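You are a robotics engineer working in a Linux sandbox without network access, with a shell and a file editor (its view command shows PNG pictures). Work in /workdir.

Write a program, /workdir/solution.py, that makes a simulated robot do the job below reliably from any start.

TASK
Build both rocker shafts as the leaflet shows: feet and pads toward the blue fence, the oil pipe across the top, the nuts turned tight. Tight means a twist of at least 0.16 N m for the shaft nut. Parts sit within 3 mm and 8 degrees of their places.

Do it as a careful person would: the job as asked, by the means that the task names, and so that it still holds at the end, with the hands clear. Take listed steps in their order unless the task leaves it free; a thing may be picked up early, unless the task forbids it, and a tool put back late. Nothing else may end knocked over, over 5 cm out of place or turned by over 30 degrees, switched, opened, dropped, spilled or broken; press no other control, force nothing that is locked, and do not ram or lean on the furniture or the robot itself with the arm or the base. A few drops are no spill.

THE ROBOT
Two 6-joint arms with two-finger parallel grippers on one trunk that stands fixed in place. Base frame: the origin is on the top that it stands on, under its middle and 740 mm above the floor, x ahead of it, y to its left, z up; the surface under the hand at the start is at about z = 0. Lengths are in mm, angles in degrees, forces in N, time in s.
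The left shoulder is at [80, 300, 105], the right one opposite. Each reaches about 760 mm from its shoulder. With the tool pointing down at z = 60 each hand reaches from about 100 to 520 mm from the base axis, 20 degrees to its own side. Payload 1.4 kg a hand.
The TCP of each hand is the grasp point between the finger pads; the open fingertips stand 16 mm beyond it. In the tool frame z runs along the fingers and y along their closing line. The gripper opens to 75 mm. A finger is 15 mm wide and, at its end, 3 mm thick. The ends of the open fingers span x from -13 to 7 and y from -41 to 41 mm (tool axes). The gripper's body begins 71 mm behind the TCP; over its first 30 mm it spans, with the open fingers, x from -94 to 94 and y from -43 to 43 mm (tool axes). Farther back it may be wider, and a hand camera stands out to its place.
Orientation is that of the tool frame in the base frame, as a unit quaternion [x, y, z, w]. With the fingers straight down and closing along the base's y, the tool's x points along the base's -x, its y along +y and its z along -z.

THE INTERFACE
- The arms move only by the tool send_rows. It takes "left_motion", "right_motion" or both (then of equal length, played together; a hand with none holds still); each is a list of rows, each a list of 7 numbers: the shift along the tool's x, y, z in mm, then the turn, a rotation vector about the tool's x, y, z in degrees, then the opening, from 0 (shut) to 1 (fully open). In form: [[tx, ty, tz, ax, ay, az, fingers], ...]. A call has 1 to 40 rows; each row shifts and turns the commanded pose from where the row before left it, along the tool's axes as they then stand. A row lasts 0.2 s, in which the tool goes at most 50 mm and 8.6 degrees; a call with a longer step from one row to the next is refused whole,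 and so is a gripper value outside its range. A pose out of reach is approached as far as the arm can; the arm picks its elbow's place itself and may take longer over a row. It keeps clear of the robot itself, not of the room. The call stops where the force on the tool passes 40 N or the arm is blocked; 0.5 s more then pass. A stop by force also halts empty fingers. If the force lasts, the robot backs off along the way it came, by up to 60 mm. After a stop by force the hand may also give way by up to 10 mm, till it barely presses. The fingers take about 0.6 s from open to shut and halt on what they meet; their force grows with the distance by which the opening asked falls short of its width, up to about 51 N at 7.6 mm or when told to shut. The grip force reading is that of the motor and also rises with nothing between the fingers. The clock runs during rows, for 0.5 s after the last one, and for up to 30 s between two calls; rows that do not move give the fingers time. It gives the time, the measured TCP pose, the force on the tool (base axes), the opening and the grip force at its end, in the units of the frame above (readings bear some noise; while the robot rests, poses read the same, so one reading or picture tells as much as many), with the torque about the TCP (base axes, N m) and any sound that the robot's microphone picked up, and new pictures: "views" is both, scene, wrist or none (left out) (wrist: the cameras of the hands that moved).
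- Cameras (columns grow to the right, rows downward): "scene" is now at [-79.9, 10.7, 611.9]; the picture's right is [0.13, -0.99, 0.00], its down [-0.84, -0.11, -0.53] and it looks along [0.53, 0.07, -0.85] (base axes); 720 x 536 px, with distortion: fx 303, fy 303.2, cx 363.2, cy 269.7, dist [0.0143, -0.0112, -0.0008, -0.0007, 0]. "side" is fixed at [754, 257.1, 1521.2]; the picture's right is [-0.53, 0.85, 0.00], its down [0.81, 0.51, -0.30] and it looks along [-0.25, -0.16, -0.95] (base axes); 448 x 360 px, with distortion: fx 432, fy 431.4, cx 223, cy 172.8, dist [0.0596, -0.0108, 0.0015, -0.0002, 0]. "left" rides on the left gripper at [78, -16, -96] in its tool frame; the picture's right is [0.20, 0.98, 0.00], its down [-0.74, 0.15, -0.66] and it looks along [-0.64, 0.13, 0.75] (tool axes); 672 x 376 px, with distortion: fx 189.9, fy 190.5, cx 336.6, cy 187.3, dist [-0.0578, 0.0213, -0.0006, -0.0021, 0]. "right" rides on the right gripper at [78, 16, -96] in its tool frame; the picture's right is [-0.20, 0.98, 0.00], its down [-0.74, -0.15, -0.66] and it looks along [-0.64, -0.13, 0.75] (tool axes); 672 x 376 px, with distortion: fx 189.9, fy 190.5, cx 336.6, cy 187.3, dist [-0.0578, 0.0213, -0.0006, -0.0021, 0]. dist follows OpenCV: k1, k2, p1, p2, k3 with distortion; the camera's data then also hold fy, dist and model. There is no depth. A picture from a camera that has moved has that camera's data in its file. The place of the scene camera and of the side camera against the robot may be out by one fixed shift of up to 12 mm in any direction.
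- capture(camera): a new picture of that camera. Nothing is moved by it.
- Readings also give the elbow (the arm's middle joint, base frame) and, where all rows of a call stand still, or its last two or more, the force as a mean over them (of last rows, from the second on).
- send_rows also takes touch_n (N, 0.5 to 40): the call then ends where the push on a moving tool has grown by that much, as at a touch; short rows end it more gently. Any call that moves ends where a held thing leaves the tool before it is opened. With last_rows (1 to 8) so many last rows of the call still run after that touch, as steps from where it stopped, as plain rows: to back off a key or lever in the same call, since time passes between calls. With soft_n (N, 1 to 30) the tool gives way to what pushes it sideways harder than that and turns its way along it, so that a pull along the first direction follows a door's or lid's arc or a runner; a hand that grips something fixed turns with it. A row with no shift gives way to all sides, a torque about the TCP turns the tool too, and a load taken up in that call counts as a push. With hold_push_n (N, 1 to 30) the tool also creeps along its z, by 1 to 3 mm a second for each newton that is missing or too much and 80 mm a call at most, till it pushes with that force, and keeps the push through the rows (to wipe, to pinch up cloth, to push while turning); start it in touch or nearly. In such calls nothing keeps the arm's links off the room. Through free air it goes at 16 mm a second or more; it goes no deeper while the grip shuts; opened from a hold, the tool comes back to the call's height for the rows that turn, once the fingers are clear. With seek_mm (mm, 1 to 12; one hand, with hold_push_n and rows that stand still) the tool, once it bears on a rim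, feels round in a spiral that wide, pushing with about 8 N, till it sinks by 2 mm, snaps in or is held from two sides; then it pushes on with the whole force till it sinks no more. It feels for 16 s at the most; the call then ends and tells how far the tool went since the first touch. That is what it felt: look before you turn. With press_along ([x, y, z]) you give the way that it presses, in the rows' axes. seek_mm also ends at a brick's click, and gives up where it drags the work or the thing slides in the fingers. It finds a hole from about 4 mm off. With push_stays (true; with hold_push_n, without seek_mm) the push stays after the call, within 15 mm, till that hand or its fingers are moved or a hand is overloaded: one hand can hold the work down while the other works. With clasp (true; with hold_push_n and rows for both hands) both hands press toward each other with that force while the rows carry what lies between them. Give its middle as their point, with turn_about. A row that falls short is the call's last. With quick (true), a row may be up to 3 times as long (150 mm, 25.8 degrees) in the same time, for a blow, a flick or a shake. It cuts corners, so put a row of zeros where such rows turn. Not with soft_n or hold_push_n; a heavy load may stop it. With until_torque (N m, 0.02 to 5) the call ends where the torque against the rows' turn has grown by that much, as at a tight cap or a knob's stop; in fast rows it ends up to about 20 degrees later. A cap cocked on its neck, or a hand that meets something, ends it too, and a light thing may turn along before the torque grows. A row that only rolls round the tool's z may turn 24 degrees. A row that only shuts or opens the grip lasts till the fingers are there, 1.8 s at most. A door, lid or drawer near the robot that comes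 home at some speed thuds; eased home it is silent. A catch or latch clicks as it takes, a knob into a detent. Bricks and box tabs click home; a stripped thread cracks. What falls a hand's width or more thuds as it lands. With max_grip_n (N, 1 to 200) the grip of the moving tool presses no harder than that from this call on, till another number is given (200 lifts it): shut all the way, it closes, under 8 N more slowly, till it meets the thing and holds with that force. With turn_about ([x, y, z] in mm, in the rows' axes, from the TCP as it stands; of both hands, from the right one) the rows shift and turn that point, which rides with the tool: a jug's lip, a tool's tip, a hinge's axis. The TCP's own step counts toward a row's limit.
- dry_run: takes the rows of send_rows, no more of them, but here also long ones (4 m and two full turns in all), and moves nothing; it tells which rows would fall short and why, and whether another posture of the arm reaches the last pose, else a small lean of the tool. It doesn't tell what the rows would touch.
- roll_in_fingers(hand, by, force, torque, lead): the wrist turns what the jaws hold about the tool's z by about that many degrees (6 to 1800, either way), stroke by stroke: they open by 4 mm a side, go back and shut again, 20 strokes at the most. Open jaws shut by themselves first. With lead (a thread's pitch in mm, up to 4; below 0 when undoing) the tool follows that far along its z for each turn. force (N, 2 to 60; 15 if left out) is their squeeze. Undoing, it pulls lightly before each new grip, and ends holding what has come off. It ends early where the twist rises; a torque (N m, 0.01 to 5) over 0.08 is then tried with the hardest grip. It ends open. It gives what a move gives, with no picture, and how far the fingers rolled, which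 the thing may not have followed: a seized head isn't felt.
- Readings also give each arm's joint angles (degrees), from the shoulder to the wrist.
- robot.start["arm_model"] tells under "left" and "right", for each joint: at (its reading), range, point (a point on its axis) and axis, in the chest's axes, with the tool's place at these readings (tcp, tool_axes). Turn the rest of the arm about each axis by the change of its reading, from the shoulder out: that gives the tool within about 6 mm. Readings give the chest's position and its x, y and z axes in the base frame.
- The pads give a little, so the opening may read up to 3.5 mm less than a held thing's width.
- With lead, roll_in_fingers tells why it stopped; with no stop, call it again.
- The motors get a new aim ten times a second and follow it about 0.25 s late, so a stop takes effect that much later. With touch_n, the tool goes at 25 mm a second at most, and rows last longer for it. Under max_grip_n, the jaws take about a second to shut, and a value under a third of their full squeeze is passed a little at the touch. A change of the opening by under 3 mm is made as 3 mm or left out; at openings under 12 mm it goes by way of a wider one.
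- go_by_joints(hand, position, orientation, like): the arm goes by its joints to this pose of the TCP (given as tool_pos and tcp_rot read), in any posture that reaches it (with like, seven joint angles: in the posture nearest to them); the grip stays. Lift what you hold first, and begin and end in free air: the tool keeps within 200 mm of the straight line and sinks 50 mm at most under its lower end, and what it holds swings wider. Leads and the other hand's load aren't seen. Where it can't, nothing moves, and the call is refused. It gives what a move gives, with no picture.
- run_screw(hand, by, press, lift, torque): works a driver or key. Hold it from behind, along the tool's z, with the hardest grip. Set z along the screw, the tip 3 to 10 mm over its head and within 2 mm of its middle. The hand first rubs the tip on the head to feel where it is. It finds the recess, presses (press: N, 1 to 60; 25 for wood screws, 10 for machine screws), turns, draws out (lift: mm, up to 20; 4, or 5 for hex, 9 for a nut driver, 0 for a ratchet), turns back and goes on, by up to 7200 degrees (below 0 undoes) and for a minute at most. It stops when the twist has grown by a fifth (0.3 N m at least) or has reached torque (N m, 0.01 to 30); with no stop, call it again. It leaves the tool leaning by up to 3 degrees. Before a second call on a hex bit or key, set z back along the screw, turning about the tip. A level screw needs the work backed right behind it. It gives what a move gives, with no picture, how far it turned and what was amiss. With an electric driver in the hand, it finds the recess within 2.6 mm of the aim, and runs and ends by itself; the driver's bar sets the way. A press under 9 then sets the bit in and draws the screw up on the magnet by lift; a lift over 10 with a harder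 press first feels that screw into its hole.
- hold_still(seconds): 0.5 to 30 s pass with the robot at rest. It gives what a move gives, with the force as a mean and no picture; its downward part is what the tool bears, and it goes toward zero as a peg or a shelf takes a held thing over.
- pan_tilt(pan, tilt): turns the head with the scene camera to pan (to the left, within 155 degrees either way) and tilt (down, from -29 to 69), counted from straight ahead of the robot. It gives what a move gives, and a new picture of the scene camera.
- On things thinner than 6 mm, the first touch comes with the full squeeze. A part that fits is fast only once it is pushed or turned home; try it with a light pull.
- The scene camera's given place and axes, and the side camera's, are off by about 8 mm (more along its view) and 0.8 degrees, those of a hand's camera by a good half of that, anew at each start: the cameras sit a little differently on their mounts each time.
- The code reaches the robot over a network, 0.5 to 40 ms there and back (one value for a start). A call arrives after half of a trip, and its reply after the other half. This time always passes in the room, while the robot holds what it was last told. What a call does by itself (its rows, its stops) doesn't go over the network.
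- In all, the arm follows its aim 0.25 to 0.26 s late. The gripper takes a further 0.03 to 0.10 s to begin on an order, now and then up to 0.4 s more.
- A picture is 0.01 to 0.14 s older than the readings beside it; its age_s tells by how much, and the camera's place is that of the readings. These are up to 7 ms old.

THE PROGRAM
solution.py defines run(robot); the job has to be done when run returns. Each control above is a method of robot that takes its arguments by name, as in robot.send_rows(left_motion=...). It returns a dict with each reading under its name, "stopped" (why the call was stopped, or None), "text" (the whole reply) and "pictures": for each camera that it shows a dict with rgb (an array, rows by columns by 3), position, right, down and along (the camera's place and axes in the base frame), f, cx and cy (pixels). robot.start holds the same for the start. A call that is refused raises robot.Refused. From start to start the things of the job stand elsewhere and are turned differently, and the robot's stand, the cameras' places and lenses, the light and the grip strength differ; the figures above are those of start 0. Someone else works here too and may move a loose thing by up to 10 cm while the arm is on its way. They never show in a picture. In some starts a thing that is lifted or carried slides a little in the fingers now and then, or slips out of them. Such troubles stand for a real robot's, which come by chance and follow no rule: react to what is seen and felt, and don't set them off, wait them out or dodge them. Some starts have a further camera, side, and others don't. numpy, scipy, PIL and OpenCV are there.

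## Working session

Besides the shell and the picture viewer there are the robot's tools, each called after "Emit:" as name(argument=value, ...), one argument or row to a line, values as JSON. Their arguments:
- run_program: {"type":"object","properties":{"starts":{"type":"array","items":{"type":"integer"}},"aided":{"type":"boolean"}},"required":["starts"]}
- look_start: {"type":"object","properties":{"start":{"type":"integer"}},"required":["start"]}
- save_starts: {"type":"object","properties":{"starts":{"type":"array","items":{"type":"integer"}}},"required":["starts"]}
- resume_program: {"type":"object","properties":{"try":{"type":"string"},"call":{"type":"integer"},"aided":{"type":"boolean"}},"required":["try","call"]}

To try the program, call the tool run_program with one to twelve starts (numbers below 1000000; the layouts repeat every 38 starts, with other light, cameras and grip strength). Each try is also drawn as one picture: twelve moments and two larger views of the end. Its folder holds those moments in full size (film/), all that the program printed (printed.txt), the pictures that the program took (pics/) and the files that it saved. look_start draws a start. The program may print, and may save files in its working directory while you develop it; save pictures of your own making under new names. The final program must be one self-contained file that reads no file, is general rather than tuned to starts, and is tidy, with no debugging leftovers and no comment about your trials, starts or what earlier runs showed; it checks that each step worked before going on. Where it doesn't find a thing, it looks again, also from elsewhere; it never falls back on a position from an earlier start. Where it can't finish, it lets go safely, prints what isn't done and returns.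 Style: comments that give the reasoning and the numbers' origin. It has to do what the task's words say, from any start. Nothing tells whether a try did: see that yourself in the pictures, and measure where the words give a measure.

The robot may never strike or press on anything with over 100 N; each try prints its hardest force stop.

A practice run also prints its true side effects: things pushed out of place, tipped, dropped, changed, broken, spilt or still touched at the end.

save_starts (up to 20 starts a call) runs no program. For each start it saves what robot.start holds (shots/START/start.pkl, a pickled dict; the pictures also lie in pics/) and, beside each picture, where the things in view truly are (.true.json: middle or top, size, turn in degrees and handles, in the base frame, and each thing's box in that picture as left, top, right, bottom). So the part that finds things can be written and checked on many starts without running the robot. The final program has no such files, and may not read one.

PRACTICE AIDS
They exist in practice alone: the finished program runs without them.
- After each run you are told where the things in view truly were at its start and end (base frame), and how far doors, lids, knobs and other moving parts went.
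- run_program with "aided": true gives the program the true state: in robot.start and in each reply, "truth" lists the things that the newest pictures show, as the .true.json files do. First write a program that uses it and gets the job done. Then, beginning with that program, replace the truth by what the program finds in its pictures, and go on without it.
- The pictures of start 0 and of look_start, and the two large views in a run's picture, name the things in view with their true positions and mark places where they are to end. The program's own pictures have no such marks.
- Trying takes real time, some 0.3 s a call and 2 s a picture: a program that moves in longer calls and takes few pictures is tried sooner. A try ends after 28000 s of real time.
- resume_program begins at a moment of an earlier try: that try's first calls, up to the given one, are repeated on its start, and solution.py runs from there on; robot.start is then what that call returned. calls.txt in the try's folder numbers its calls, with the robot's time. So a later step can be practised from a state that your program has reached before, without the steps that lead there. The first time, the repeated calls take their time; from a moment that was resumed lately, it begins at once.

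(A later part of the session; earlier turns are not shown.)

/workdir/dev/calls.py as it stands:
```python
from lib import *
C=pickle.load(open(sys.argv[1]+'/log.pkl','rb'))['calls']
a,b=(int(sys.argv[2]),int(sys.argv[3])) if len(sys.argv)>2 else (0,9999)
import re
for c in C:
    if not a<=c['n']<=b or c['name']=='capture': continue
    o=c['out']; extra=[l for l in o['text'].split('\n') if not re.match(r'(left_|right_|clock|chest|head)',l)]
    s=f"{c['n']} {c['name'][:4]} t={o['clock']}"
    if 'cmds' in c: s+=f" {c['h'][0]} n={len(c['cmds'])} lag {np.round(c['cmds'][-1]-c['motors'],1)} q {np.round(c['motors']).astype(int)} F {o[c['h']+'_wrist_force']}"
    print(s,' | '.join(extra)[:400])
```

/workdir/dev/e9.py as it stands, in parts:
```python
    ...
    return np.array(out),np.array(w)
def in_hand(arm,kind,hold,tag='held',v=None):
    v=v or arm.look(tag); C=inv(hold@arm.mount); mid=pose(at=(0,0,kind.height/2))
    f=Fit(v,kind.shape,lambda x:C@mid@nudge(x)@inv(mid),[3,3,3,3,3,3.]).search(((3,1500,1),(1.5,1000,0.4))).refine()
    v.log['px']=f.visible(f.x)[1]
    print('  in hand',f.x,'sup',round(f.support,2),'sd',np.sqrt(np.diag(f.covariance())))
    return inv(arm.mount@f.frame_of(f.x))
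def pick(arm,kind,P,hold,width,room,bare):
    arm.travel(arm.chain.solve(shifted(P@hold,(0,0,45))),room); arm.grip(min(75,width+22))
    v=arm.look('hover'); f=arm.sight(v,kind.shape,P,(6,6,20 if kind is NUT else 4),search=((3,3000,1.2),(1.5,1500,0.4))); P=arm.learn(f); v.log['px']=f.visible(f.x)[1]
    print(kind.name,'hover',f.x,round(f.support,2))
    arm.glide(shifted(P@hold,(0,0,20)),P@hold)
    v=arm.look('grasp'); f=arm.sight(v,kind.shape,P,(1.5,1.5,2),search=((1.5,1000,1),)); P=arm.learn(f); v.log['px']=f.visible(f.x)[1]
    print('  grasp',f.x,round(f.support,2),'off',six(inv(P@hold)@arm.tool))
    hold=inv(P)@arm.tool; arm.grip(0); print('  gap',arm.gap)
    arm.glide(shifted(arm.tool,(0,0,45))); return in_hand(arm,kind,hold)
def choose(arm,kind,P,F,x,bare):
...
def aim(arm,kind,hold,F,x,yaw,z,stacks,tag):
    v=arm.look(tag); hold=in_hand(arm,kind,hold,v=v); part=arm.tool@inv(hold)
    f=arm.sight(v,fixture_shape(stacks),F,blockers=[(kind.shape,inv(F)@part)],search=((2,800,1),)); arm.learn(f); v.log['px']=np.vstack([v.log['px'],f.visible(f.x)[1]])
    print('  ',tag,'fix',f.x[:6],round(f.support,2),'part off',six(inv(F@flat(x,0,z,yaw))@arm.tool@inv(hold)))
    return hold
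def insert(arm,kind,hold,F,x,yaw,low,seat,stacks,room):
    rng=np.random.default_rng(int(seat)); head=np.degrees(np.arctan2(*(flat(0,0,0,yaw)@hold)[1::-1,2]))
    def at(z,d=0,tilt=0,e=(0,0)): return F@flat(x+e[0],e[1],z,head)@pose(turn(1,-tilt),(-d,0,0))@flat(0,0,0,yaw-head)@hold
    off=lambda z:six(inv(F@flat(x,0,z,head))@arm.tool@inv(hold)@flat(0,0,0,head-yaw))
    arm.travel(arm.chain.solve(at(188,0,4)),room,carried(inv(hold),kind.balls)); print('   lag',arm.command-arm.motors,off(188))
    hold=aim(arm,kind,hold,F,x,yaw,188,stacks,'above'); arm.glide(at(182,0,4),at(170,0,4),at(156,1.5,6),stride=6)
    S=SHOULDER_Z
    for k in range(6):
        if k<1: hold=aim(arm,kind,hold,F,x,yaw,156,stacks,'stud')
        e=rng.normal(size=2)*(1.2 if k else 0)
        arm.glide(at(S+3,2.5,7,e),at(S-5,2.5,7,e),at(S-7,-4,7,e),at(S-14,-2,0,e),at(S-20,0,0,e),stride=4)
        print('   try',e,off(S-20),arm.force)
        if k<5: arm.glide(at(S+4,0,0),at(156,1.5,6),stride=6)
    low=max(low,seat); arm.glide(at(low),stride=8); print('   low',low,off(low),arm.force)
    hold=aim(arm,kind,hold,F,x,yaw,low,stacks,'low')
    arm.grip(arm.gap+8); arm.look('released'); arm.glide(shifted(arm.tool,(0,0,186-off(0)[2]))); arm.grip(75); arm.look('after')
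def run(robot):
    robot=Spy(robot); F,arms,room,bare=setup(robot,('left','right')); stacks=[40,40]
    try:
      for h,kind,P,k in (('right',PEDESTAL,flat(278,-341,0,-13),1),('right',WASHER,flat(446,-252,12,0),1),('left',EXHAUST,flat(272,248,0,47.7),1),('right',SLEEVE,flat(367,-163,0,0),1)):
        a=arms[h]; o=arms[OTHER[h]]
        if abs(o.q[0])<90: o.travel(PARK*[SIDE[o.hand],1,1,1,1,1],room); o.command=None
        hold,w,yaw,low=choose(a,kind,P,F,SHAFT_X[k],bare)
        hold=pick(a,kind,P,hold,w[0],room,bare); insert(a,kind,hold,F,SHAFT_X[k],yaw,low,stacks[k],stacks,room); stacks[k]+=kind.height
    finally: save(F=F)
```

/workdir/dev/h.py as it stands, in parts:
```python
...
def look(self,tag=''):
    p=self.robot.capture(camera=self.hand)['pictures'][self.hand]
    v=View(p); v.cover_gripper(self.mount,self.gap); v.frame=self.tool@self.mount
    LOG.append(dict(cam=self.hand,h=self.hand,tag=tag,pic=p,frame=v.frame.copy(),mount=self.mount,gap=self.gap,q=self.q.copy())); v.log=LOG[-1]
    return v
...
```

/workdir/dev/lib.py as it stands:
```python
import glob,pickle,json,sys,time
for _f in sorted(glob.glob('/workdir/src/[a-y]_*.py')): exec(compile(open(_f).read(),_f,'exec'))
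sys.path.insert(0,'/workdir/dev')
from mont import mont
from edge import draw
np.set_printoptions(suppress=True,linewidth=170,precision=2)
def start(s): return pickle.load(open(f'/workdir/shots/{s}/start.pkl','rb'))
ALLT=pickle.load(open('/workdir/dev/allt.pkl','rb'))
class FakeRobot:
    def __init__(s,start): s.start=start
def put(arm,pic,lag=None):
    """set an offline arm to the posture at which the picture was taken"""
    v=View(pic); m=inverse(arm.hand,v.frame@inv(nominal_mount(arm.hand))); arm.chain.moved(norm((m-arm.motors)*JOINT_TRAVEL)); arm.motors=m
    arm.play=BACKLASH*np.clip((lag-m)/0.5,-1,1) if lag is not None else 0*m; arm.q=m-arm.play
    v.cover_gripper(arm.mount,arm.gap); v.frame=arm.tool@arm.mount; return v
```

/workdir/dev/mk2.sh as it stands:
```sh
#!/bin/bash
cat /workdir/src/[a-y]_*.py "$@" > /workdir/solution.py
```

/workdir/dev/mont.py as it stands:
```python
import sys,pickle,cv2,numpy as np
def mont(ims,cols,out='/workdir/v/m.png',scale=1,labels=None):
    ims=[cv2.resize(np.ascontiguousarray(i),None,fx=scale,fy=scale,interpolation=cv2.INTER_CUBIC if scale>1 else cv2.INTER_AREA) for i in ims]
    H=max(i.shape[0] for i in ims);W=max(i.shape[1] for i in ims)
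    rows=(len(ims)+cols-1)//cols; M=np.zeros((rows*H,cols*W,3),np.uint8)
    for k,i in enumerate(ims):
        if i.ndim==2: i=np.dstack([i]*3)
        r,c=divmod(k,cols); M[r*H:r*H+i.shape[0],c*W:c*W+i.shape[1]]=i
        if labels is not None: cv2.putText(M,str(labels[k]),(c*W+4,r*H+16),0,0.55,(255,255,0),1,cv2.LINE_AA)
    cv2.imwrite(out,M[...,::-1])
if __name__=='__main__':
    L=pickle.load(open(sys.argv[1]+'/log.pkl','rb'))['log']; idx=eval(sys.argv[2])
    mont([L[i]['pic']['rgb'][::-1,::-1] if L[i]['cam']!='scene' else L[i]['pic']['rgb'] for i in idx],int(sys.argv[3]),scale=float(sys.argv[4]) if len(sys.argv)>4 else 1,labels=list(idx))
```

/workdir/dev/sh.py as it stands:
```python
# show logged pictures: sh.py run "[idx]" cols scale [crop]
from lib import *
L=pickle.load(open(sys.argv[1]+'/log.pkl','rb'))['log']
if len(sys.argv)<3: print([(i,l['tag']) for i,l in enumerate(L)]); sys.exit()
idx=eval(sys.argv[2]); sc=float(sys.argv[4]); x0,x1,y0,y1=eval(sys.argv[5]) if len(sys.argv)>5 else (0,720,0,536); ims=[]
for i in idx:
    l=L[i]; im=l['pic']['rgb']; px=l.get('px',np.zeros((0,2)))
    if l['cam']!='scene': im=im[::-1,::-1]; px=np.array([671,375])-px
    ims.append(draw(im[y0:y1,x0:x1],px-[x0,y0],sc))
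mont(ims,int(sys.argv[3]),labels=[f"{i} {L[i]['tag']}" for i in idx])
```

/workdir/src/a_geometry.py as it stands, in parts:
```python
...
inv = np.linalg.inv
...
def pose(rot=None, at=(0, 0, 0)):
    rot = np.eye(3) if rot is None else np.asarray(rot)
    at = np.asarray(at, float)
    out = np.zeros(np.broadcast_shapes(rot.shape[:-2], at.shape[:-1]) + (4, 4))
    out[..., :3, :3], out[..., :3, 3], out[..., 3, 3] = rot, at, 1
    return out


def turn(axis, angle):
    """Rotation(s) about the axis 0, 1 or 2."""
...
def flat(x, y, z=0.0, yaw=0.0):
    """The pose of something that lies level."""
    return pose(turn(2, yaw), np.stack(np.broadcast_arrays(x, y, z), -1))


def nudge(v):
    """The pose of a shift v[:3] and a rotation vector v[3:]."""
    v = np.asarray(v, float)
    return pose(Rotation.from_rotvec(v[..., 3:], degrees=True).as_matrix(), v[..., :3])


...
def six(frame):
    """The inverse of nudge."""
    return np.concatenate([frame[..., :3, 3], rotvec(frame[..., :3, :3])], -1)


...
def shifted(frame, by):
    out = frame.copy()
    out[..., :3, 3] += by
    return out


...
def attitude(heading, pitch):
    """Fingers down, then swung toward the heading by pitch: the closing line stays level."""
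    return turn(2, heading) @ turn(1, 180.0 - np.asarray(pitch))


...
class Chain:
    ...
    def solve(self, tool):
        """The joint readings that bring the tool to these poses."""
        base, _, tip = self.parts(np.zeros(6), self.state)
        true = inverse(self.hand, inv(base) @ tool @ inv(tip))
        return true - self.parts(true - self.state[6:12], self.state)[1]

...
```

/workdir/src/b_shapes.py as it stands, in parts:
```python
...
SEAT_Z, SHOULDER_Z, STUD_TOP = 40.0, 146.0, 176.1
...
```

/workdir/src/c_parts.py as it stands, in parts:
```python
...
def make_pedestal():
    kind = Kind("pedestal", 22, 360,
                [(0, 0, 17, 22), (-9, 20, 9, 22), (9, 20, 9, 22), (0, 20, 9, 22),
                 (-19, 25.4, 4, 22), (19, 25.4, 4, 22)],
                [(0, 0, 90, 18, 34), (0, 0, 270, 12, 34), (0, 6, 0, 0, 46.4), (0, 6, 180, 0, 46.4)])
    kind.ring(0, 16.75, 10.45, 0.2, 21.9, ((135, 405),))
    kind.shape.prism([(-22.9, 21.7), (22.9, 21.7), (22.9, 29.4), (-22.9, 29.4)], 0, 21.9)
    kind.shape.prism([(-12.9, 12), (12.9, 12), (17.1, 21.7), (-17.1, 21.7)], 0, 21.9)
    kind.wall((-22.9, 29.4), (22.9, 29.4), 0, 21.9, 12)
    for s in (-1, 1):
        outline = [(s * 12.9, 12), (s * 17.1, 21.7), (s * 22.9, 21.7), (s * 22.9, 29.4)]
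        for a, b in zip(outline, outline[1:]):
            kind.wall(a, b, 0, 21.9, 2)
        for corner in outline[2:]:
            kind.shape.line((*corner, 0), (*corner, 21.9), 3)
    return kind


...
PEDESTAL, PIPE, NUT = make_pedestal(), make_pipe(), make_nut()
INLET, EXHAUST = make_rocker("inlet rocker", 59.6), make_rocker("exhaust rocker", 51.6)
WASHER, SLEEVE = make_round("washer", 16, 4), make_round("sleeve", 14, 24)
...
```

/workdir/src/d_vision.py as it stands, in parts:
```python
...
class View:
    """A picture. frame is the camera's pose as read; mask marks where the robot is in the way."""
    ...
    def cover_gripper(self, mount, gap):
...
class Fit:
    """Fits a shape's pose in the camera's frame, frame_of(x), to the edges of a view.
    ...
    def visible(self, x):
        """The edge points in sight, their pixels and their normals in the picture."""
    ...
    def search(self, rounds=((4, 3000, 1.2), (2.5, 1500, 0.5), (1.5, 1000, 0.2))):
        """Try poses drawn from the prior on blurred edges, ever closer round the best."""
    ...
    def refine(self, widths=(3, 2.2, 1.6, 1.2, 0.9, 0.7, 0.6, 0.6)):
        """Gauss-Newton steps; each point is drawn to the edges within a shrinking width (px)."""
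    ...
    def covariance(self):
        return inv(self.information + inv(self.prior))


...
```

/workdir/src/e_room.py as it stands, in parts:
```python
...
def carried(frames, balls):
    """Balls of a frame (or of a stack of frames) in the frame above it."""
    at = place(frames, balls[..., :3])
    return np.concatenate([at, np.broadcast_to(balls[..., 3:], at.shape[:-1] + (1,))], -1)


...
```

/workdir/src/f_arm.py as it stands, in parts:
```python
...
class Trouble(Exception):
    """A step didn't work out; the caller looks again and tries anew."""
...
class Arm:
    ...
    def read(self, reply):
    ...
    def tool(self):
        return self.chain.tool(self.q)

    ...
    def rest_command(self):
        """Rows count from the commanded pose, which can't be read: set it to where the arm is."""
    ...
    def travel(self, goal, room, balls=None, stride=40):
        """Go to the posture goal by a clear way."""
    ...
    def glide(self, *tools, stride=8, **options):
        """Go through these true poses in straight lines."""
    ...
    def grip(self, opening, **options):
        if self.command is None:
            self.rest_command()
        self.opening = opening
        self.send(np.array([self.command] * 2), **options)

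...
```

View /workdir/v/m.png

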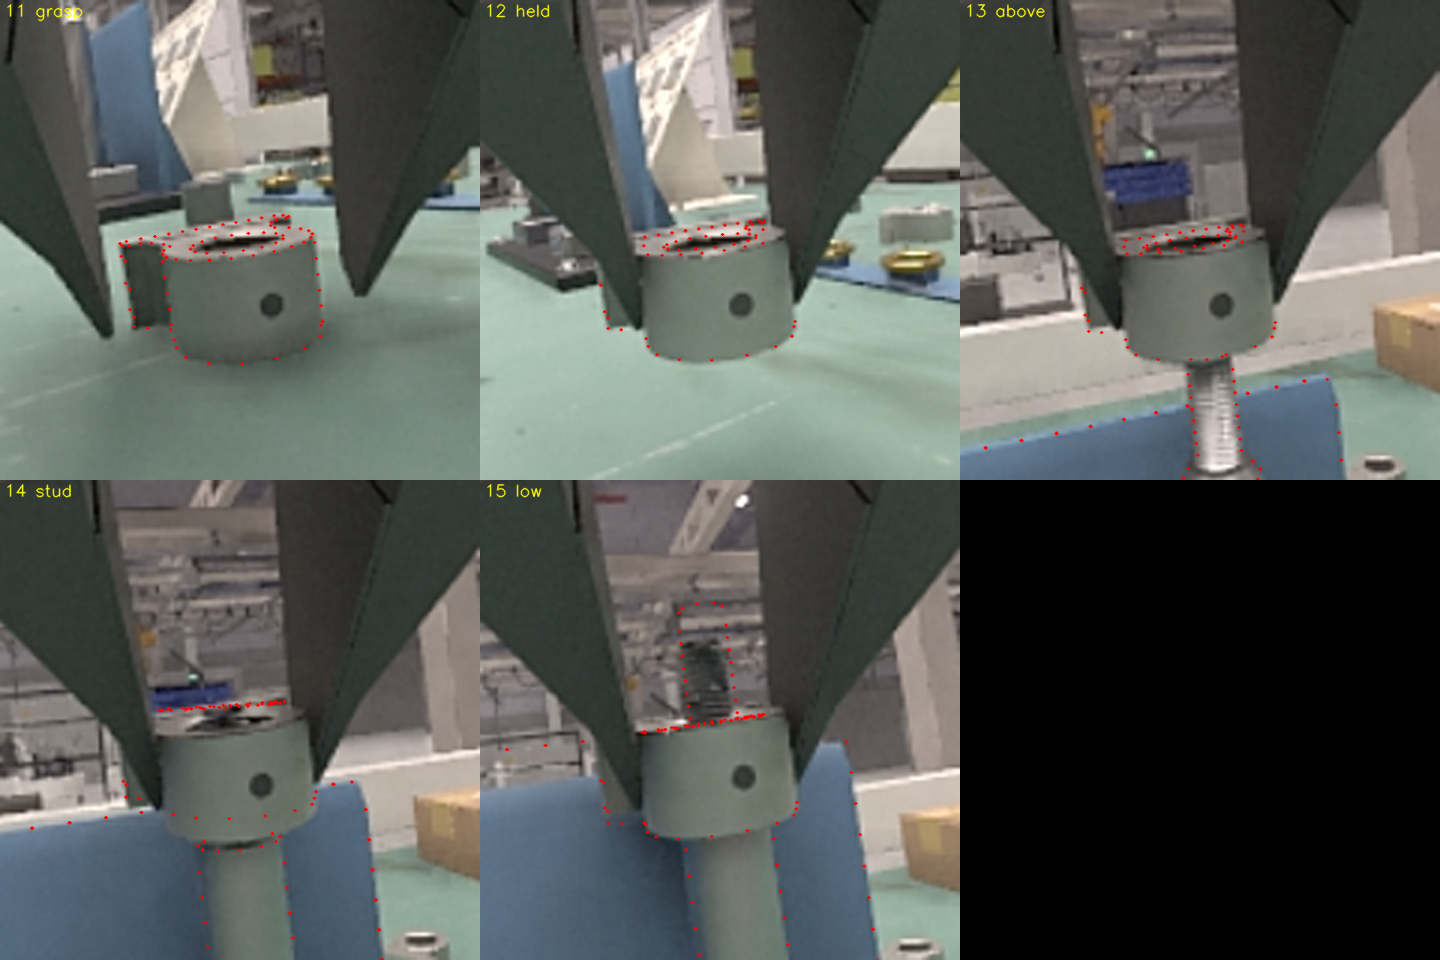

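```bash
cd /workdir/dev && grep -E "in hand|plan" ../runs/014_start0/printed.txt | cut -c1-150; cat > t7.py <<'EOF'
from lib import *
# in-hand estimates with a physically constrained prior
for r in ('012','013','014'):
    D=pickle.load(open(f'../runs/{r}_start0/log.pkl','rb')); L=D['log']
    kinds=iter([(PEDESTAL,72 if r<'014' else 81,45 if r<'014' else 40,5),(WASHER,0,45,-5),(EXHAUST,25,35,3),(SLEEVE,0,45,6)])
    for i,l in enumerate(L):
        if l['tag']=='hover':
            kind,head,pitch,toe=next(kinds); R=attitude(head,pitch); corner=np.array([0,0,toe])-(8-0.22*pitch)*turn(2,head)[:,0]; hold=pose(R,corner-R@(5.7,0,16))
        if l['tag'] in ('held','above','stud'):
            v=View(l['pic']); v.cover_gripper(l['mount'],l['gap']); C=inv(hold@l['mount']); mid=flat(0,0,kind.height/2,head)
            f=Fit(v,kind.shape,lambda x:C@mid@nudge(x)@inv(mid),[2.5,0.5,2.5,0.5,1.5,5]).search(((2,1500,0.8),(1.2,1000,0.3))).refine((1.5,1.2,0.9,0.7,0.6,0.6))
            print(r,i,kind.name,l['tag'],f.x,round(f.support,2),np.sqrt(np.diag(f.covariance())))
EOF
python3 t7.py
```

```text
pedestal plan (array([34., 81., 40.]), np.int64(0), np.float64(70.0)) -10.0
  in hand [-1.54  0.53  0.33 -2.53  1.45 -0.44] sup 0.76 sd [0.5  1.26 0.31 0.58 0.75 1.37]
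  in hand [-0.14 -0.35 -0.12 -1.74  0.53 -0.52] sup 0.73 sd [0.48 1.32 0.27 0.61 0.79 1.3 ]
  in hand [ 0.53 -0.75  3.46 -2.15  3.89  0.27] sup 0.73 sd [0.85 2.23 0.23 0.56 0.7  1.92]
  in hand [-0.78 -0.26 -3.75 -3.12 -4.01  0.15] sup 0.78 sd [0.5  1.37 0.18 0.53 0.72 1.45]
012 12 pedestal held [ 1.08  0.07  0.07  0.03  0.96 -4.13] 0.78 [1.2  0.35 0.22 0.42 0.47 1.26]
012 13 pedestal above [-0.34  0.09  0.62 -0.08  0.75 -5.36] 0.74 [1.23 0.32 0.22 0.43 0.5  1.24]
012 14 pedestal stud [ 0.7   0.22 -0.31  0.12  3.21 -5.71] 0.7 [1.29 0.33 0.23 0.42 0.51 1.28]
012 20 washer held [ 0.61  0.17  2.16  0.14  0.99 -0.11] 0.88 [2.12 0.41 0.35 0.46 0.71 5.  ]
012 21 washer above [ 0.88  0.21  2.28  0.07  0.41 -0.03] 0.83 [2.16 0.42 0.35 0.46 0.72 5.  ]
012 22 washer stud [ 0.81  0.14  1.81  0.1   0.69 -0.05] 0.82 [2.15 0.43 0.36 0.46 0.73 5.  ]
012 28 exhaust rocker held [ 1.61 -0.13 -1.93  0.1  -0.18 -1.43] 0.75 [1.1  0.27 0.43 0.42 0.55 0.93]
012 29 exhaust rocker above [ 0.04  0.01 -1.58 -0.26 -0.36 -2.91] 0.69 [1.12 0.27 0.43 0.42 0.56 0.84]
012 30 exhaust rocker stud [ 0.3  -0.01 -1.49 -0.17 -0.64 -2.94] 0.66 [1.16 0.27 0.45 0.42 0.56 0.86]
012 36 sleeve held [-0.32  0.11 -0.42 -0.25  1.87  0.37] 0.85 [1.23 0.32 0.22 0.46 0.79 4.99]
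012 37 sleeve above [ 0.16  0.17 -0.42  0.05  1.49 -0.06] 0.81 [1.24 0.32 0.23 0.46 0.79 4.99]
012 38 sleeve stud [ 0.06  0.29 -0.52 -0.08  1.62  0.1 ] 0.83 [1.3  0.33 0.22 0.46 0.78 4.99]
013 12 pedestal held [ 0.63  0.24  1.17  0.02  0.77 -4.19] 0.81 [1.21 0.33 0.21 0.43 0.48 1.23]
013 13 pedestal above [ 0.45  0.16  1.23 -0.05  0.8  -4.98] 0.75 [1.25 0.32 0.22 0.43 0.49 1.26]
013 14 pedestal stud [ 0.57  0.21  0.63 -0.01  2.32 -5.66] 0.7 [1.29 0.33 0.23 0.43 0.5  1.29]
013 20 washer held [ 0.62  0.18  0.13  0.05  0.85 -0.03] 0.89 [2.1  0.4  0.38 0.46 0.72 5.  ]
013 21 washer above [-0.49  0.08  0.5  -0.01  0.24  0.  ] 0.84 [2.21 0.42 0.39 0.46 0.72 5.  ]
013 22 washer stud [-1.33 -0.11 -3.57  0.11  0.45 -0.02] 0.65 [2.24 0.43 0.47 0.47 0.77 5.  ]
013 28 exhaust rocker held [ 2.19 -0.23 -0.27  0.13 -0.45 -0.94] 0.74 [1.12 0.3  0.43 0.43 0.52 0.91]
013 29 exhaust rocker above [ 2.   -0.25 -0.29 -0.02  0.45 -0.31] 0.68 [1.13 0.3  0.43 0.43 0.57 0.98]
013 30 exhaust rocker stud [ 0.67 -0.   -0.17 -0.12  0.32 -2.42] 0.62 [1.27 0.29 0.47 0.42 0.6  0.91]
013 36 sleeve held [-2.62  0.11  4.58 -0.28  2.    0.42] 0.89 [1.28 0.38 0.19 0.46 0.76 4.99]
013 37 sleeve above [-1.91  0.12  4.62  0.12 -0.04 -0.02] 0.82 [1.31 0.37 0.19 0.46 0.78 5.  ]
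013 38 sleeve stud [-2.02  0.05  4.49  0.04  1.03 -0.03] 0.82 [1.3  0.38 0.2  0.46 0.78 5.  ]
014 12 pedestal held [ 0.63  0.14  0.86  0.24  0.92 -0.72] 0.78 [1.18 0.31 0.29 0.42 0.5  1.27]
014 13 pedestal above [ 0.84  0.11  0.77  0.29  0.73 -0.79] 0.78 [1.19 0.3  0.3  0.42 0.5  1.27]
014 14 pedestal stud [ 0.03  0.04  0.91  0.3   0.84 -0.79] 0.76 [1.2  0.33 0.3  0.42 0.5  1.29]
```

```bash
cd /workdir && sed -i 's/\[(0, 0, 90, 18, 34), (0, 0, 270, 12, 34)/[(0, 0, 90, 10, 34), (0, 0, 270, 12, 34)/' src/c_parts.py && python3 - <<'EOF'
s=open('dev/e9.py').read()
a=s.index('def in_hand'); b=s.index('def pick')
s=s[:a]+'''def in_hand(arm,kind,hold,tag='held',v=None,sp=[1,0.3,1.5,0.3,1.5,2]):
    v=v or arm.look(tag); C=inv(hold@arm.mount); head=np.degrees(np.arctan2(*hold[1::-1,2])); mid=flat(0,0,kind.height/2,head)
    f=Fit(v,kind.shape,lambda x:C@mid@nudge(x)@inv(mid),sp).search(((1.5,1000,0.8),)).refine((1.5,1.2,0.9,0.7,0.6,0.6))
    v.log['px']=f.visible(f.x)[1]
    print('  in hand',f.x,'sup',round(f.support,2))
    return inv(arm.mount@f.frame_of(f.x))
'''+s[b:].replace("hold=inv(P)@arm.tool; arm.grip(0)","hold=inv(P)@arm.tool; hold=hold@pose(at=(0,(inv(hold)@[0,0,kind.height/2,1])[1],0)); arm.grip(0)").replace("return in_hand(arm,kind,hold)","return in_hand(arm,kind,hold,sp=[1.2,0.3,2,0.5,1.5,4])")
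a=s.index('def insert'); b=s.index('def run')
s=s[:a]+'''def insert(arm,kind,hold,F,x,yaw,low,seat,stacks,room):
    rng=np.random.default_rng(int(seat)); head=np.degrees(np.arctan2(*(flat(0,0,0,yaw)@hold)[1::-1,2]))
    if kind is PEDESTAL: head=90
    def at(z,d=0,tilt=0,e=(0,0),side=0,roll=0): return F@flat(x+e[0],e[1],z,head)@pose(turn(1,-tilt)@turn(0,-roll),(-d,side,0))@flat(0,0,0,yaw-head)@hold
    off=lambda z:six(inv(F@flat(x,0,z,head))@arm.tool@inv(hold)@flat(0,0,0,head-yaw))
    arm.travel(arm.chain.solve(at(190,0,4)),room,carried(inv(hold),kind.balls)); print('   lag',arm.command-arm.motors,off(190))
    hold=aim(arm,kind,hold,F,x,yaw,190,stacks,'above'); arm.glide(at(184,0,4),stride=6); print('   184',off(184))
    arm.glide(at(170,0,2),at(158,1.5,2),stride=6)
    S=SHOULDER_Z
    for k in range(6):
        if k<1: hold=aim(arm,kind,hold,F,x,yaw,158,stacks,'stud')
        e=rng.normal(size=2)*(1.2 if k else 0)
        if kind is PEDESTAL:
            arm.glide(at(S+6,3,-1,e),at(S-4,3,-1,e),at(S-6,0,-1,e,2,4),at(S-7,-2,0,e,2,5),at(S-8,-2,0,e,-4,5),at(S-14,-1,0,e,-2,0),at(S-20,0,0,e),stride=4)
        else: arm.glide(at(S+3,2.5,7,e),at(S-5,2.5,7,e),at(S-7,-4,7,e),at(S-14,-2,0,e),at(S-20,0,0,e),stride=4)
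        print('   try',e,off(S-20),arm.force); ok=off(S-20)[2]<12
        if not ok: arm.look('fail')
        if k<5: arm.glide(at(S+4,0,0),at(158,1.5,2),stride=6)
    if not ok: raise Trouble('not on')
    low=max(low,seat); arm.glide(at((S-20+low)/2),stride=8); print('   mid',off((S-20+low)/2),arm.force)
    if off((S-20+low)/2)[2]<15: arm.glide(at(low),stride=8); print('   low',low,off(low),arm.force)
    hold=aim(arm,kind,hold,F,x,yaw,low,stacks,'low'); arm.rest_command()
    arm.grip(arm.gap+8); arm.look('released'); arm.glide(shifted(arm.tool,(0,0,186-off(0)[2]))); arm.grip(75)
'''+s[b:]
open('dev/e10.py','w').write(s)
EOF
dev/mk2.sh dev/h.py dev/e10.py
```

```text
(no output)
```

Emit:
run_program(
  starts=[0,38],
)

```text
start 0: the program crashed; ended at 156 s after 55 calls; force stops 0; side effects: none; picture: runs/015_start0/film.png
truly, at the start (base frame, mm): shaft pedestal middle [134.0, -130.0, 11.0], turned -16.0 degrees; thrust washer middle [450.0, -127.0, 14.0], turned -90.0 degrees; inlet rocker middle [592.0, -18.0, 8.0], turned 168.0 degrees; spacer sleeve middle [536.0, -386.0, 12.0], turned -102.0 degrees; inlet rocker middle [264.0, 412.0, 8.0], turned 99.0 degrees; thrust washer middle [450.0, -189.0, 14.0], turned -90.0 degrees; shaft pedestal middle [183.0, -224.0, 11.0], turned -79.0 degrees; shaft pedestal middle [553.0, -175.0, 11.0], turned 27.0 degrees; thrust washer middle [450.0, -251.0, 14.0], turned -90.0 degrees; exhaust rocker middle [99.0, 154.0, 8.0], turned 36.0 degrees; spacer sleeve middle [372.0, -162.0, 12.0], turned 86.0 degrees; exhaust rocker middle [279.0, 248.0, 8.0], turned 47.0 degrees; thrust washer middle [450.0, -313.0, 14.0], turned -90.0 degrees; shaft pedestal middle [282.0, -332.0, 11.0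], turned -14.0 degrees; oil pipe middle [170.0, -12.0, 12.0], turned 139.0 degrees; shaft nut middle [523.0, 48.0, 8.0], turned -61.0 degrees
truly, at the end (base frame, mm): shaft pedestal middle [134.0, -130.0, 11.0], turned -16.0 degrees; thrust washer middle [450.0, -127.0, 14.0], turned -90.0 degrees; inlet rocker middle [592.0, -18.0, 8.0], turned 168.0 degrees; spacer sleeve middle [536.0, -386.0, 12.0], turned -102.0 degrees; inlet rocker middle [264.0, 412.0, 8.0], turned 99.0 degrees; thrust washer middle [450.0, -189.0, 14.0], turned -90.0 degrees; shaft pedestal middle [183.0, -224.0, 11.0], turned -79.0 degrees; shaft pedestal middle [553.0, -175.0, 11.0], turned 27.0 degrees; thrust washer middle [450.0, -251.0, 14.0], turned -90.0 degrees; exhaust rocker middle [99.0, 154.0, 8.0], turned 36.0 degrees; spacer sleeve middle [372.0, -162.0, 12.0], turned 86.0 degrees; exhaust rocker middle [279.0, 248.0, 8.0], turned 47.0 degrees; thrust washer middle [450.0, -313.0, 14.0], turned -90.0 degrees; shaft pedestal middle [372.0, -344.0, 11.0], turned -26.0 degrees; oil pipe middle [170.0, -12.0, 12.0], turned 139.0 degrees; shaft nut middle [523.0, 48.0, 8.0], turned -61.0 degrees
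left [[0.79, 4.1], [0.79, 1.9], [0.75, 1.3], [0.7, 1.5], [0.77, 0.2]]
right [[0.77, 10.4], [0.73, 2.2], [0.77, 1.3], [0.76, 1.8], [0.75, 0.3]]
pedestal plan (array([34., 80., 40.]), np.int64(0), np.float64(70.0)) -10.0
pedestal hover [ 0.52  0.21  0.35 -0.05  0.    0.01  3.09  7.06 -0.43] 0.03
  grasp [ 2.03  3.38  3.93 -0.35 -0.47  0.25  3.34  0.01  0.57] 0.3 off [ 2.87  7.6   4.95 -0.26 -0.42  0.71]
  gap 0.0
  in hand [ 0.26  0.01 -5.24 -0.04  1.13  1.63] sup 0.28
   lag [ 0.07  1.5  -1.98  1.34  0.93  0.66] [-2.82  0.88 -2.26  0.1  -3.72  0.49]
  in hand [ 0.01 -0.11  1.34  0.06 -0.45 -0.67] sup 0.21
   above fix [-0.77  0.91 -0.15 -0.26 -0.16  0.05] 0.65 part off [-1.62 -2.15 -0.22  4.38  0.29 -0.05]
   184 [-0.15  0.25 -5.01 -0.59 -3.57 -0.07]
  in hand [-0.22  0.    0.22  0.04 -1.18 -0.67] sup 0.24
   stud fix [-0.85 -0.71 -0.35 -0.09 -0.07 -0.08] 0.59 part off [-0.15 -1.55 17.    5.3   0.91 -0.22]
   try [-0. -0.] [-0.98  0.59 46.34  1.86 -5.5   0.74] [-7.1 -3.2 20.3]
   try [-0.91  0.92] [-0.83  0.83 45.71  2.15 -5.52  0.82] [-8.2 -3.5 19.2]
   try [-1.25 -1.23] [ 0.63 -1.11 45.55  1.86 -5.73  0.22] [-7.7 -2.5 20.3]
   try [-0.47  1.67] [-0.56  0.43 45.49  2.15 -5.33  0.72] [-7.5 -3.6 19.9]
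   try [-1.1  -0.84] [ 0.83 -1.16 45.64  1.86 -5.8   0.04] [-7.1 -2.9 20.3]
   try [0.23 0.17] [-0.29  0.23 45.24  2.2  -5.46  0.42] [-7.7 -3.3 18.1]
Traceback (most recent call last):
  File "solution.py", line 1191, in run
    hold=pick(a,kind,P,hold,w[0],room,bare); insert(a,kind,hold,F,SHAFT_X[k],yaw,low,stacks[k],stacks,room); stacks[k]+=kind.height
                                             ~~~~~~^^^^^^^^^^^^^^^^^^^^^^^^^^^^^^^^^^^^^^^^^^^^^^^^^^^^^^^^
  File "solution.py", line 1179, in insert
    if not ok: raise Trouble('not on')
               ^^^^^^^^^^^^^^^^^^^^^^^
<run_path>.Trouble: not on

start 38: the program crashed; ended at 360 s after 129 calls; force stops 0; side effects: none; picture: runs/015_start38/film.png
truly, at the start (base frame, mm): shaft pedestal middle [134.0, -130.0, 11.0], turned -16.0 degrees; thrust washer middle [450.0, -127.0, 14.0], turned -90.0 degrees; inlet rocker middle [592.0, -18.0, 8.0], turned 168.0 degrees; spacer sleeve middle [536.0, -386.0, 12.0], turned -102.0 degrees; inlet rocker middle [264.0, 412.0, 8.0], turned 99.0 degrees; thrust washer middle [450.0, -189.0, 14.0], turned -90.0 degrees; shaft pedestal middle [183.0, -224.0, 11.0], turned -79.0 degrees; shaft pedestal middle [553.0, -175.0, 11.0], turned 27.0 degrees; thrust washer middle [450.0, -251.0, 14.0], turned -90.0 degrees; exhaust rocker middle [99.0, 154.0, 8.0], turned 36.0 degrees; spacer sleeve middle [372.0, -162.0, 12.0], turned 86.0 degrees; exhaust rocker middle [279.0, 248.0, 8.0], turned 47.0 degrees; thrust washer middle [450.0, -313.0, 14.0], turned -90.0 degrees; shaft pedestal middle [282.0, -332.0, 11.0], turned -14.0 degrees; oil pipe middle [170.0, -12.0, 12.0], turned 139.0 degrees; shaft nut middle [523.0, 48.0, 8.0], turned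 -61.0 degrees
truly, at the end (base frame, mm): shaft pedestal middle [134.0, -130.0, 11.0], turned -16.0 degrees; thrust washer middle [450.0, -127.0, 14.0], turned -90.0 degrees; inlet rocker middle [592.0, -18.0, 8.0], turned 168.0 degrees; spacer sleeve middle [536.0, -386.0, 12.0], turned -102.0 degrees; inlet rocker middle [264.0, 412.0, 8.0], turned 99.0 degrees; thrust washer middle [450.0, -189.0, 14.0], turned -90.0 degrees; shaft pedestal middle [183.0, -224.0, 11.0], turned -79.0 degrees; shaft pedestal middle [553.0, -175.0, 11.0], turned 27.0 degrees; thrust washer middle [360.0, -15.0, 64.0], turned -16.0 degrees; exhaust rocker middle [99.0, 154.0, 8.0], turned 36.0 degrees; spacer sleeve middle [372.0, -162.0, 12.0], turned 86.0 degrees; exhaust rocker middle [360.0, -11.0, 74.0], turned -81.0 degrees; thrust washer middle [450.0, -313.0, 14.0], turned -90.0 degrees; shaft pedestal middle [366.0, -15.0, 51.0], turned -91.0 degrees; oil pipe middle [170.0, -12.0, 12.0], turned 139.0 degrees; shaft nut middle [523.0, 48.0, 8.0], turned -61.0 degrees
]
  in hand [-0.27  0.09  0.05 -0.11 -0.37 -0.67] sup 0.63
   above fix [-0.24 -0.54 -0.35  0.01  0.06  0.15] 0.59 part off [ -7.04  -4.07 -11.91  -0.04  -1.89  -0.42]
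   184 [-5.49 -0.17 -6.5  -0.27 -2.01  0.16]
  in hand [ 0.18 -0.09  0.51  0.1  -0.3   1.51] sup 0.61
   stud fix [ 0.6  -0.21  0.09  0.02  0.01  0.01] 0.62 part off [-2.66 -1.62 -1.95  0.93 -1.74  1.68]
   try [ 0. -0.] [ 0.64  0.01 -3.78 -0.06  0.2   0.06] [ 4.2 -4.3  1.7]
   try [-0.59 -1.27] [ 0.53  0.17 -2.33  0.    0.1   0.12] [ 5.1 -4.2  0.4]
   try [-1.59 -1.86] [ 0.75  0.23 -2.33 -0.08  0.01  0.05] [ 6.  -4.1  1.5]
   try [0.6  1.34] [ 1.    0.63 -3.58 -0.32  0.71  0.  ] [ 4.1 -3.6  1. ]
   try [0.53 0.34] [ 0.92  0.27 -4.78 -0.32  0.7   0.01] [ 5.6 -4.8  0.6]
   try [ 0.35 -0.15] [ 0.82  0.42 -4.5  -0.52  0.44 -0.2 ] [ 5.2 -4.6  0.9]
   mid [ 0.86  0.64 -2.1  -0.37  0.39 -0.15] [ 4.6 -4.1  0.4]
   low 85.0 [ 0.87  0.22  6.29 -0.06 -0.35 -0.34] [ 3.2 -3.   3.8]
  in hand [ 0.23 -0.1  -0.56  0.04  0.56  0.5 ] sup 0.48
   low fix [-0.39 -0.62  1.13 -0.04  0.01 -0.01] 0.66 part off [ 1.98  0.46  5.02 -0.09  0.21  0.19]
sleeve plan (array([ 28., -60.,  40.]), np.float64(150.0), np.float64(70.0)) -10.0
sleeve hover [-0.64 -0.22 -0.69 -0.   -0.03  0.01  7.94  8.31  0.  ] 0.78
Traceback (most recent call last):
  File "solution.py", line 1191, in run
    hold=pick(a,kind,P,hold,w[0],room,bare); insert(a,kind,hold,F,SHAFT_X[k],yaw,low,stacks[k],stacks,room); stacks[k]+=kind.height
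  File "solution.py", line 1136, in pick
    arm.glide(shifted(P@hold,(0,0,20)),P@hold)
    ~~~~~~~~~^^^^^^^^^^^^^^^^^^^^^^^^^^^^^^^^^
  File "solution.py", line 1019, in glide
    self.follow(postures, stride, **options)
    ~~~~~~~~~~~^^^^^^^^^^^^^^^^^^^^^^^^^^^^^
  File "solution.py", line 988, in follow
    self.send(self.split(commands + [command] * rest), **options)
    ~~~~~~~~~^^^^^^^^^^^^^^^^^^^^^^^^^^^^^^^^^^^^^^^^^^^^^^^^^^^^
  File "solution.py", line 1113, in send
    try: _send(self,commands,**o)
         ~~~~~^^^^^^^^^^^^^^^^^^^
  File "solution.py", line 964, in send
    raise Trouble("the %s arm was stopped: %s" % (self.hand, reply["stopped"]))
<run_path>.Trouble: the right arm was stopped: stopped in row 8 (right hand): the arm was blocked; the commanded pose is now the measured one
```

```bash
cd /workdir/dev && for s in 0 38; do cut -c1-130 ../runs/015_start$s/printed.txt | grep -E "plan|try|184|mid|low |Trouble|Error"; done
```

```text
pedestal plan (array([34., 80., 40.]), np.int64(0), np.float64(70.0)) -10.0
   184 [-0.15  0.25 -5.01 -0.59 -3.57 -0.07]
   try [-0. -0.] [-0.98  0.59 46.34  1.86 -5.5   0.74] [-7.1 -3.2 20.3]
   try [-0.91  0.92] [-0.83  0.83 45.71  2.15 -5.52  0.82] [-8.2 -3.5 19.2]
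   try [-1.25 -1.23] [ 0.63 -1.11 45.55  1.86 -5.73  0.22] [-7.7 -2.5 20.3]
   try [-0.47  1.67] [-0.56  0.43 45.49  2.15 -5.33  0.72] [-7.5 -3.6 19.9]
   try [-1.1  -0.84] [ 0.83 -1.16 45.64  1.86 -5.8   0.04] [-7.1 -2.9 20.3]
   try [0.23 0.17] [-0.29  0.23 45.24  2.2  -5.46  0.42] [-7.7 -3.3 18.1]
    if not ok: raise Trouble('not on')
<run_path>.Trouble: not on
pedestal plan (array([34., 80., 40.]), np.int64(0), np.float64(70.0)) -10.0
   184 [-0.69  0.18 -6.74 -0.25 -2.99 -0.15]
   try [-0. -0.] [-0.41  1.2  -4.35 -0.63  0.34  0.58] [1.4 0.4 2.1]
   try [-0.91  0.92] [-0.56  1.31 -5.21 -0.94  0.15  0.46] [1.4 0.7 1.1]
   try [-1.25 -1.23] [-0.5   1.27 -5.43 -0.8  -0.1   0.33] [3.2 0.6 2.9]
   try [-0.47  1.67] [-0.42  1.53 -7.32 -0.92  0.52  0.6 ] [ 1.4 -0.2  1.8]
   try [-1.1  -0.84] [-0.59  1.43 -3.98 -0.57 -0.25  0.05] [2.6 0.4 2.8]
   try [0.23 0.17] [-0.63  1.52 -6.86 -0.4  -0.24  0.32] [2.9 0.3 1.4]
   mid [ 1.37 -0.17 -2.75 -0.13 -0.39 -0.13] [3.2 5.  1. ]
   low 70.0 [ 1.91 -0.09  5.16 -0.06 -0.47 -0.29] [-1.3  1.7  9.4]
   low fix [-0.24 -0.14  0.26  0.11 -0.04  0.01] 0.58 part off [ 0.21  1.64  5.3   0.78 -0.15  1.68]
washer plan (array([ 32., -75.,  40.]), np.float64(165.0), np.float64(82.0)) -12.4
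   184 [-0.86  0.66 -3.07 -0.02 -3.53 -0.04]
   try [-0. -0.] [ 0.55  1.28  2.55 -0.1  -0.7   0.27] [4.6 4.  3. ]
   try [-0.56 -0.51] [ 0.8   1.78  2.45 -0.12 -0.53  0.15] [4.6 3.7 2.4]
   try [-1.1  -0.35] [ 0.59  1.77  2.64 -0.15 -0.52  0.29] [3.5 4.3 2.5]
   try [-0.3  -2.47] [ 0.4   1.94  4.91  0.21 -1.03  0.31] [4.2 2.8 2.5]
   try [-1.43 -0.25] [ 0.66  1.8   3.43  0.02 -0.4   0.26] [4.4 2.8 2.5]
   try [-1.27 -0.45] [ 0.58  2.16  3.52 -0.03 -0.76  0.37] [3.5 4.1 3.6]
   mid [ 2.44  0.28  1.76 -0.11 -0.28 -0.08] [0.9 1.1 3. ]
   low 82.0 [ 2.56  0.21  3.27  0.17 -0.46 -0.11] [ 0.9 -0.9  5.1]
   low fix [-0.4   0.21  0.11  0.2  -0.01  0.14] 0.61 part off [ 1.11 -2.33 -1.29  1.21  0.09 -0.4 ]
exhaust rocker plan (array([34., 25., 35.]), np.int64(0), np.float64(85.0)) -12.5
   184 [-5.49 -0.17 -6.5  -0.27 -2.01  0.16]
   try [ 0. -0.] [ 0.64  0.01 -3.78 -0.06  0.2   0.06] [ 4.2 -4.3  1.7]
   try [-0.59 -1.27] [ 0.53  0.17 -2.33  0.    0.1   0.12] [ 5.1 -4.2  0.4]
   try [-1.59 -1.86] [ 0.75  0.23 -2.33 -0.08  0.01  0.05] [ 6.  -4.1  1.5]
   try [0.6  1.34] [ 1.    0.63 -3.58 -0.32  0.71  0.  ] [ 4.1 -3.6  1. ]
   try [0.53 0.34] [ 0.92  0.27 -4.78 -0.32  0.7   0.01] [ 5.6 -4.8  0.6]
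   try [ 0.35 -0.15] [ 0.82  0.42 -4.5  -0.52  0.44 -0.2 ] [ 5.2 -4.6  0.9]
   mid [ 0.86  0.64 -2.1  -0.37  0.39 -0.15] [ 4.6 -4.1  0.4]
   low 85.0 [ 0.87  0.22  6.29 -0.06 -0.35 -0.34] [ 3.2 -3.   3.8]
   low fix [-0.39 -0.62  1.13 -0.04  0.01 -0.01] 0.66 part off [ 1.98  0.46  5.02 -0.09  0.21  0.19]
sleeve plan (array([ 28., -60.,  40.]), np.float64(150.0), np.float64(70.0)) -10.0
    try: _send(self,commands,**o)
    raise Trouble("the %s arm was stopped: %s" % (self.hand, reply["stopped"]))
<run_path>.Trouble: the right arm was stopped: stopped in row 8 (right hand): the arm was blocked; the commanded pose is now the m
```

```bash
cd /workdir/dev && python3 sh.py ../runs/015_start38; python3 calls.py ../runs/015_start38 88 140 | cut -c1-100 | awk 'NR<8 || NR>18'; python3 sh.py ../runs/015_start38 "[24,25,26,27,29,30,31]" 3 1.4 "(150,500,60,330)"
```

```text
[(0, 'cal'), (1, 'cal'), (2, 'cal'), (3, 'cal'), (4, 'cal'), (5, 'cal'), (6, 'cal'), (7, 'cal'), (8, 'cal'), (9, 'cal'), (10, 'hover'), (11, 'grasp'), (12, 'held'), (13, 'above'), (14, 'stud'), (15, 'low'), (16, 'released'), (17, 'hover'), (18, 'grasp'), (19, 'held'), (20, 'above'), (21, 'stud'), (22, 'low'), (23, 'released'), (24, 'hover'), (25, 'grasp'), (26, 'held'), (27, 'above'), (28, 'stud'), (29, 'low'), (30, 'released'), (31, 'hover')]
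88 send t=242.1 r n=18 lag [-0.1  0.8 -0.9  0.7  0.   0.2] q [51 13 78 62 31 49] F [-3.5, -5.6, -4.2
89 send t=243.2 r n=2 lag [-0.2  0.7 -0.6  0.2 -0.   0.2] q [51 13 78 62 31 49] F [-3.0, -5.3, -4.8]
90 send t=250.8 r n=33 lag [-0.5 -0.6  1.   0.3 -0.5 -0.8] q [-100  -10  100   85    0    0] F [0.2,
91 send t=254.9 l n=17 lag [-0.4  1.   0.4 -0.6 -1.  -0.5] q [ -33   -5  125   70  -31 -107] F [1.5,
92 send t=256.0 l n=2 lag [-0.3  1.   0.3 -0.5 -0.9 -0.4] q [ -33   -5  125   70  -31 -107] F [-0.7,
94 send t=258.8 l n=11 lag [ 0.2  0.7  0.9 -0.5 -0.8  0.4] q [ -28   -2  133   55  -32 -101] F [-1.1
96 send t=260.0 l n=2 lag [ 0.2  0.6  0.9 -0.5 -0.7  0.4] q [ -28   -2  133   55  -32 -101] F [-2.4,
111 send t=313.8 l n=11 lag [ 0.2 -2.1  1.  -1.2  0.4  0.3] q [-43  13  84  48  14  18] F [2.8, -4.7
112 send t=320.9 l n=33 lag [-0.4 -2.   1.  -0.9 -0.7  0.6] q [-44  14  88  44  13  18] F [5.6, -4.8
113 send t=323.9 l n=12 lag [ 0.1 -2.3  1.1 -1.   0.4  0.2] q [-43  13  84  48  14  18] F [3.5, -3.9
114 send t=331.0 l n=33 lag [-0.7 -1.9  0.9 -0.7 -1.2  0.2] q [-44  14  88  44  13  18] F [5.2, -4.6
115 send t=332.9 l n=7 lag [-0.5 -1.9  1.4 -1.1 -0.9  0.2] q [-44  14  92  39  13  18] F [4.6, -4.1,
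116 send t=334.9 l n=7 lag [-0.4 -0.9  1.9 -1.7 -0.9  0.1] q [-44  14  96  36  13  18] F [3.2, -3.0,
118 go_b t=335.7 
119 send t=336.8 l n=2 lag [ 0.2  0.1  0.  -0.5 -0.1 -0.3] q [-44  14  96  36  13  18] F [0.3, 0.6, 
121 send t=340.8 l n=17 lag [ 0.4  1.1 -1.3  0.8 -0.2 -0.4] q [-43  16  72  59  13  19] F [-4.6, 3.2
122 send t=342.3 l n=2 lag [ 0.6  1.1 -1.3  0.8 -0.2 -0.4] q [-44  16  72  59  13  19] F [-0.7, 0.1,
123 send t=350.0 l n=35 lag [ 0.3 -0.2 -0.   0.7 -0.4 -0.6] q [100 -11 101  85   0   0] F [0.9, 3.7,
124 go_b t=351.7 
125 send t=356.0 r n=19 lag [ 0.2  1.1 -0.6 -0.8  1.1  0.6] q [ 35  17 103  68  39 103] F [-3.2, -3.
126 send t=357.2 r n=2 lag [ 0.2  1.1 -0.5 -0.7  1.   0.6] q [ 35  17 103  68  39 103] F [-2.5, -2.8
128 send t=359.2 right joints allow a turn about the tool's z of: [10.0, -230.0] | the right forearm
129 go_b t=360.0 r n=10 lag [ 0.5  2.2  1.8 -1.7  0.8  0.8] q [ 35  21 104  60  39 103] F [-0.1, 0.5
```

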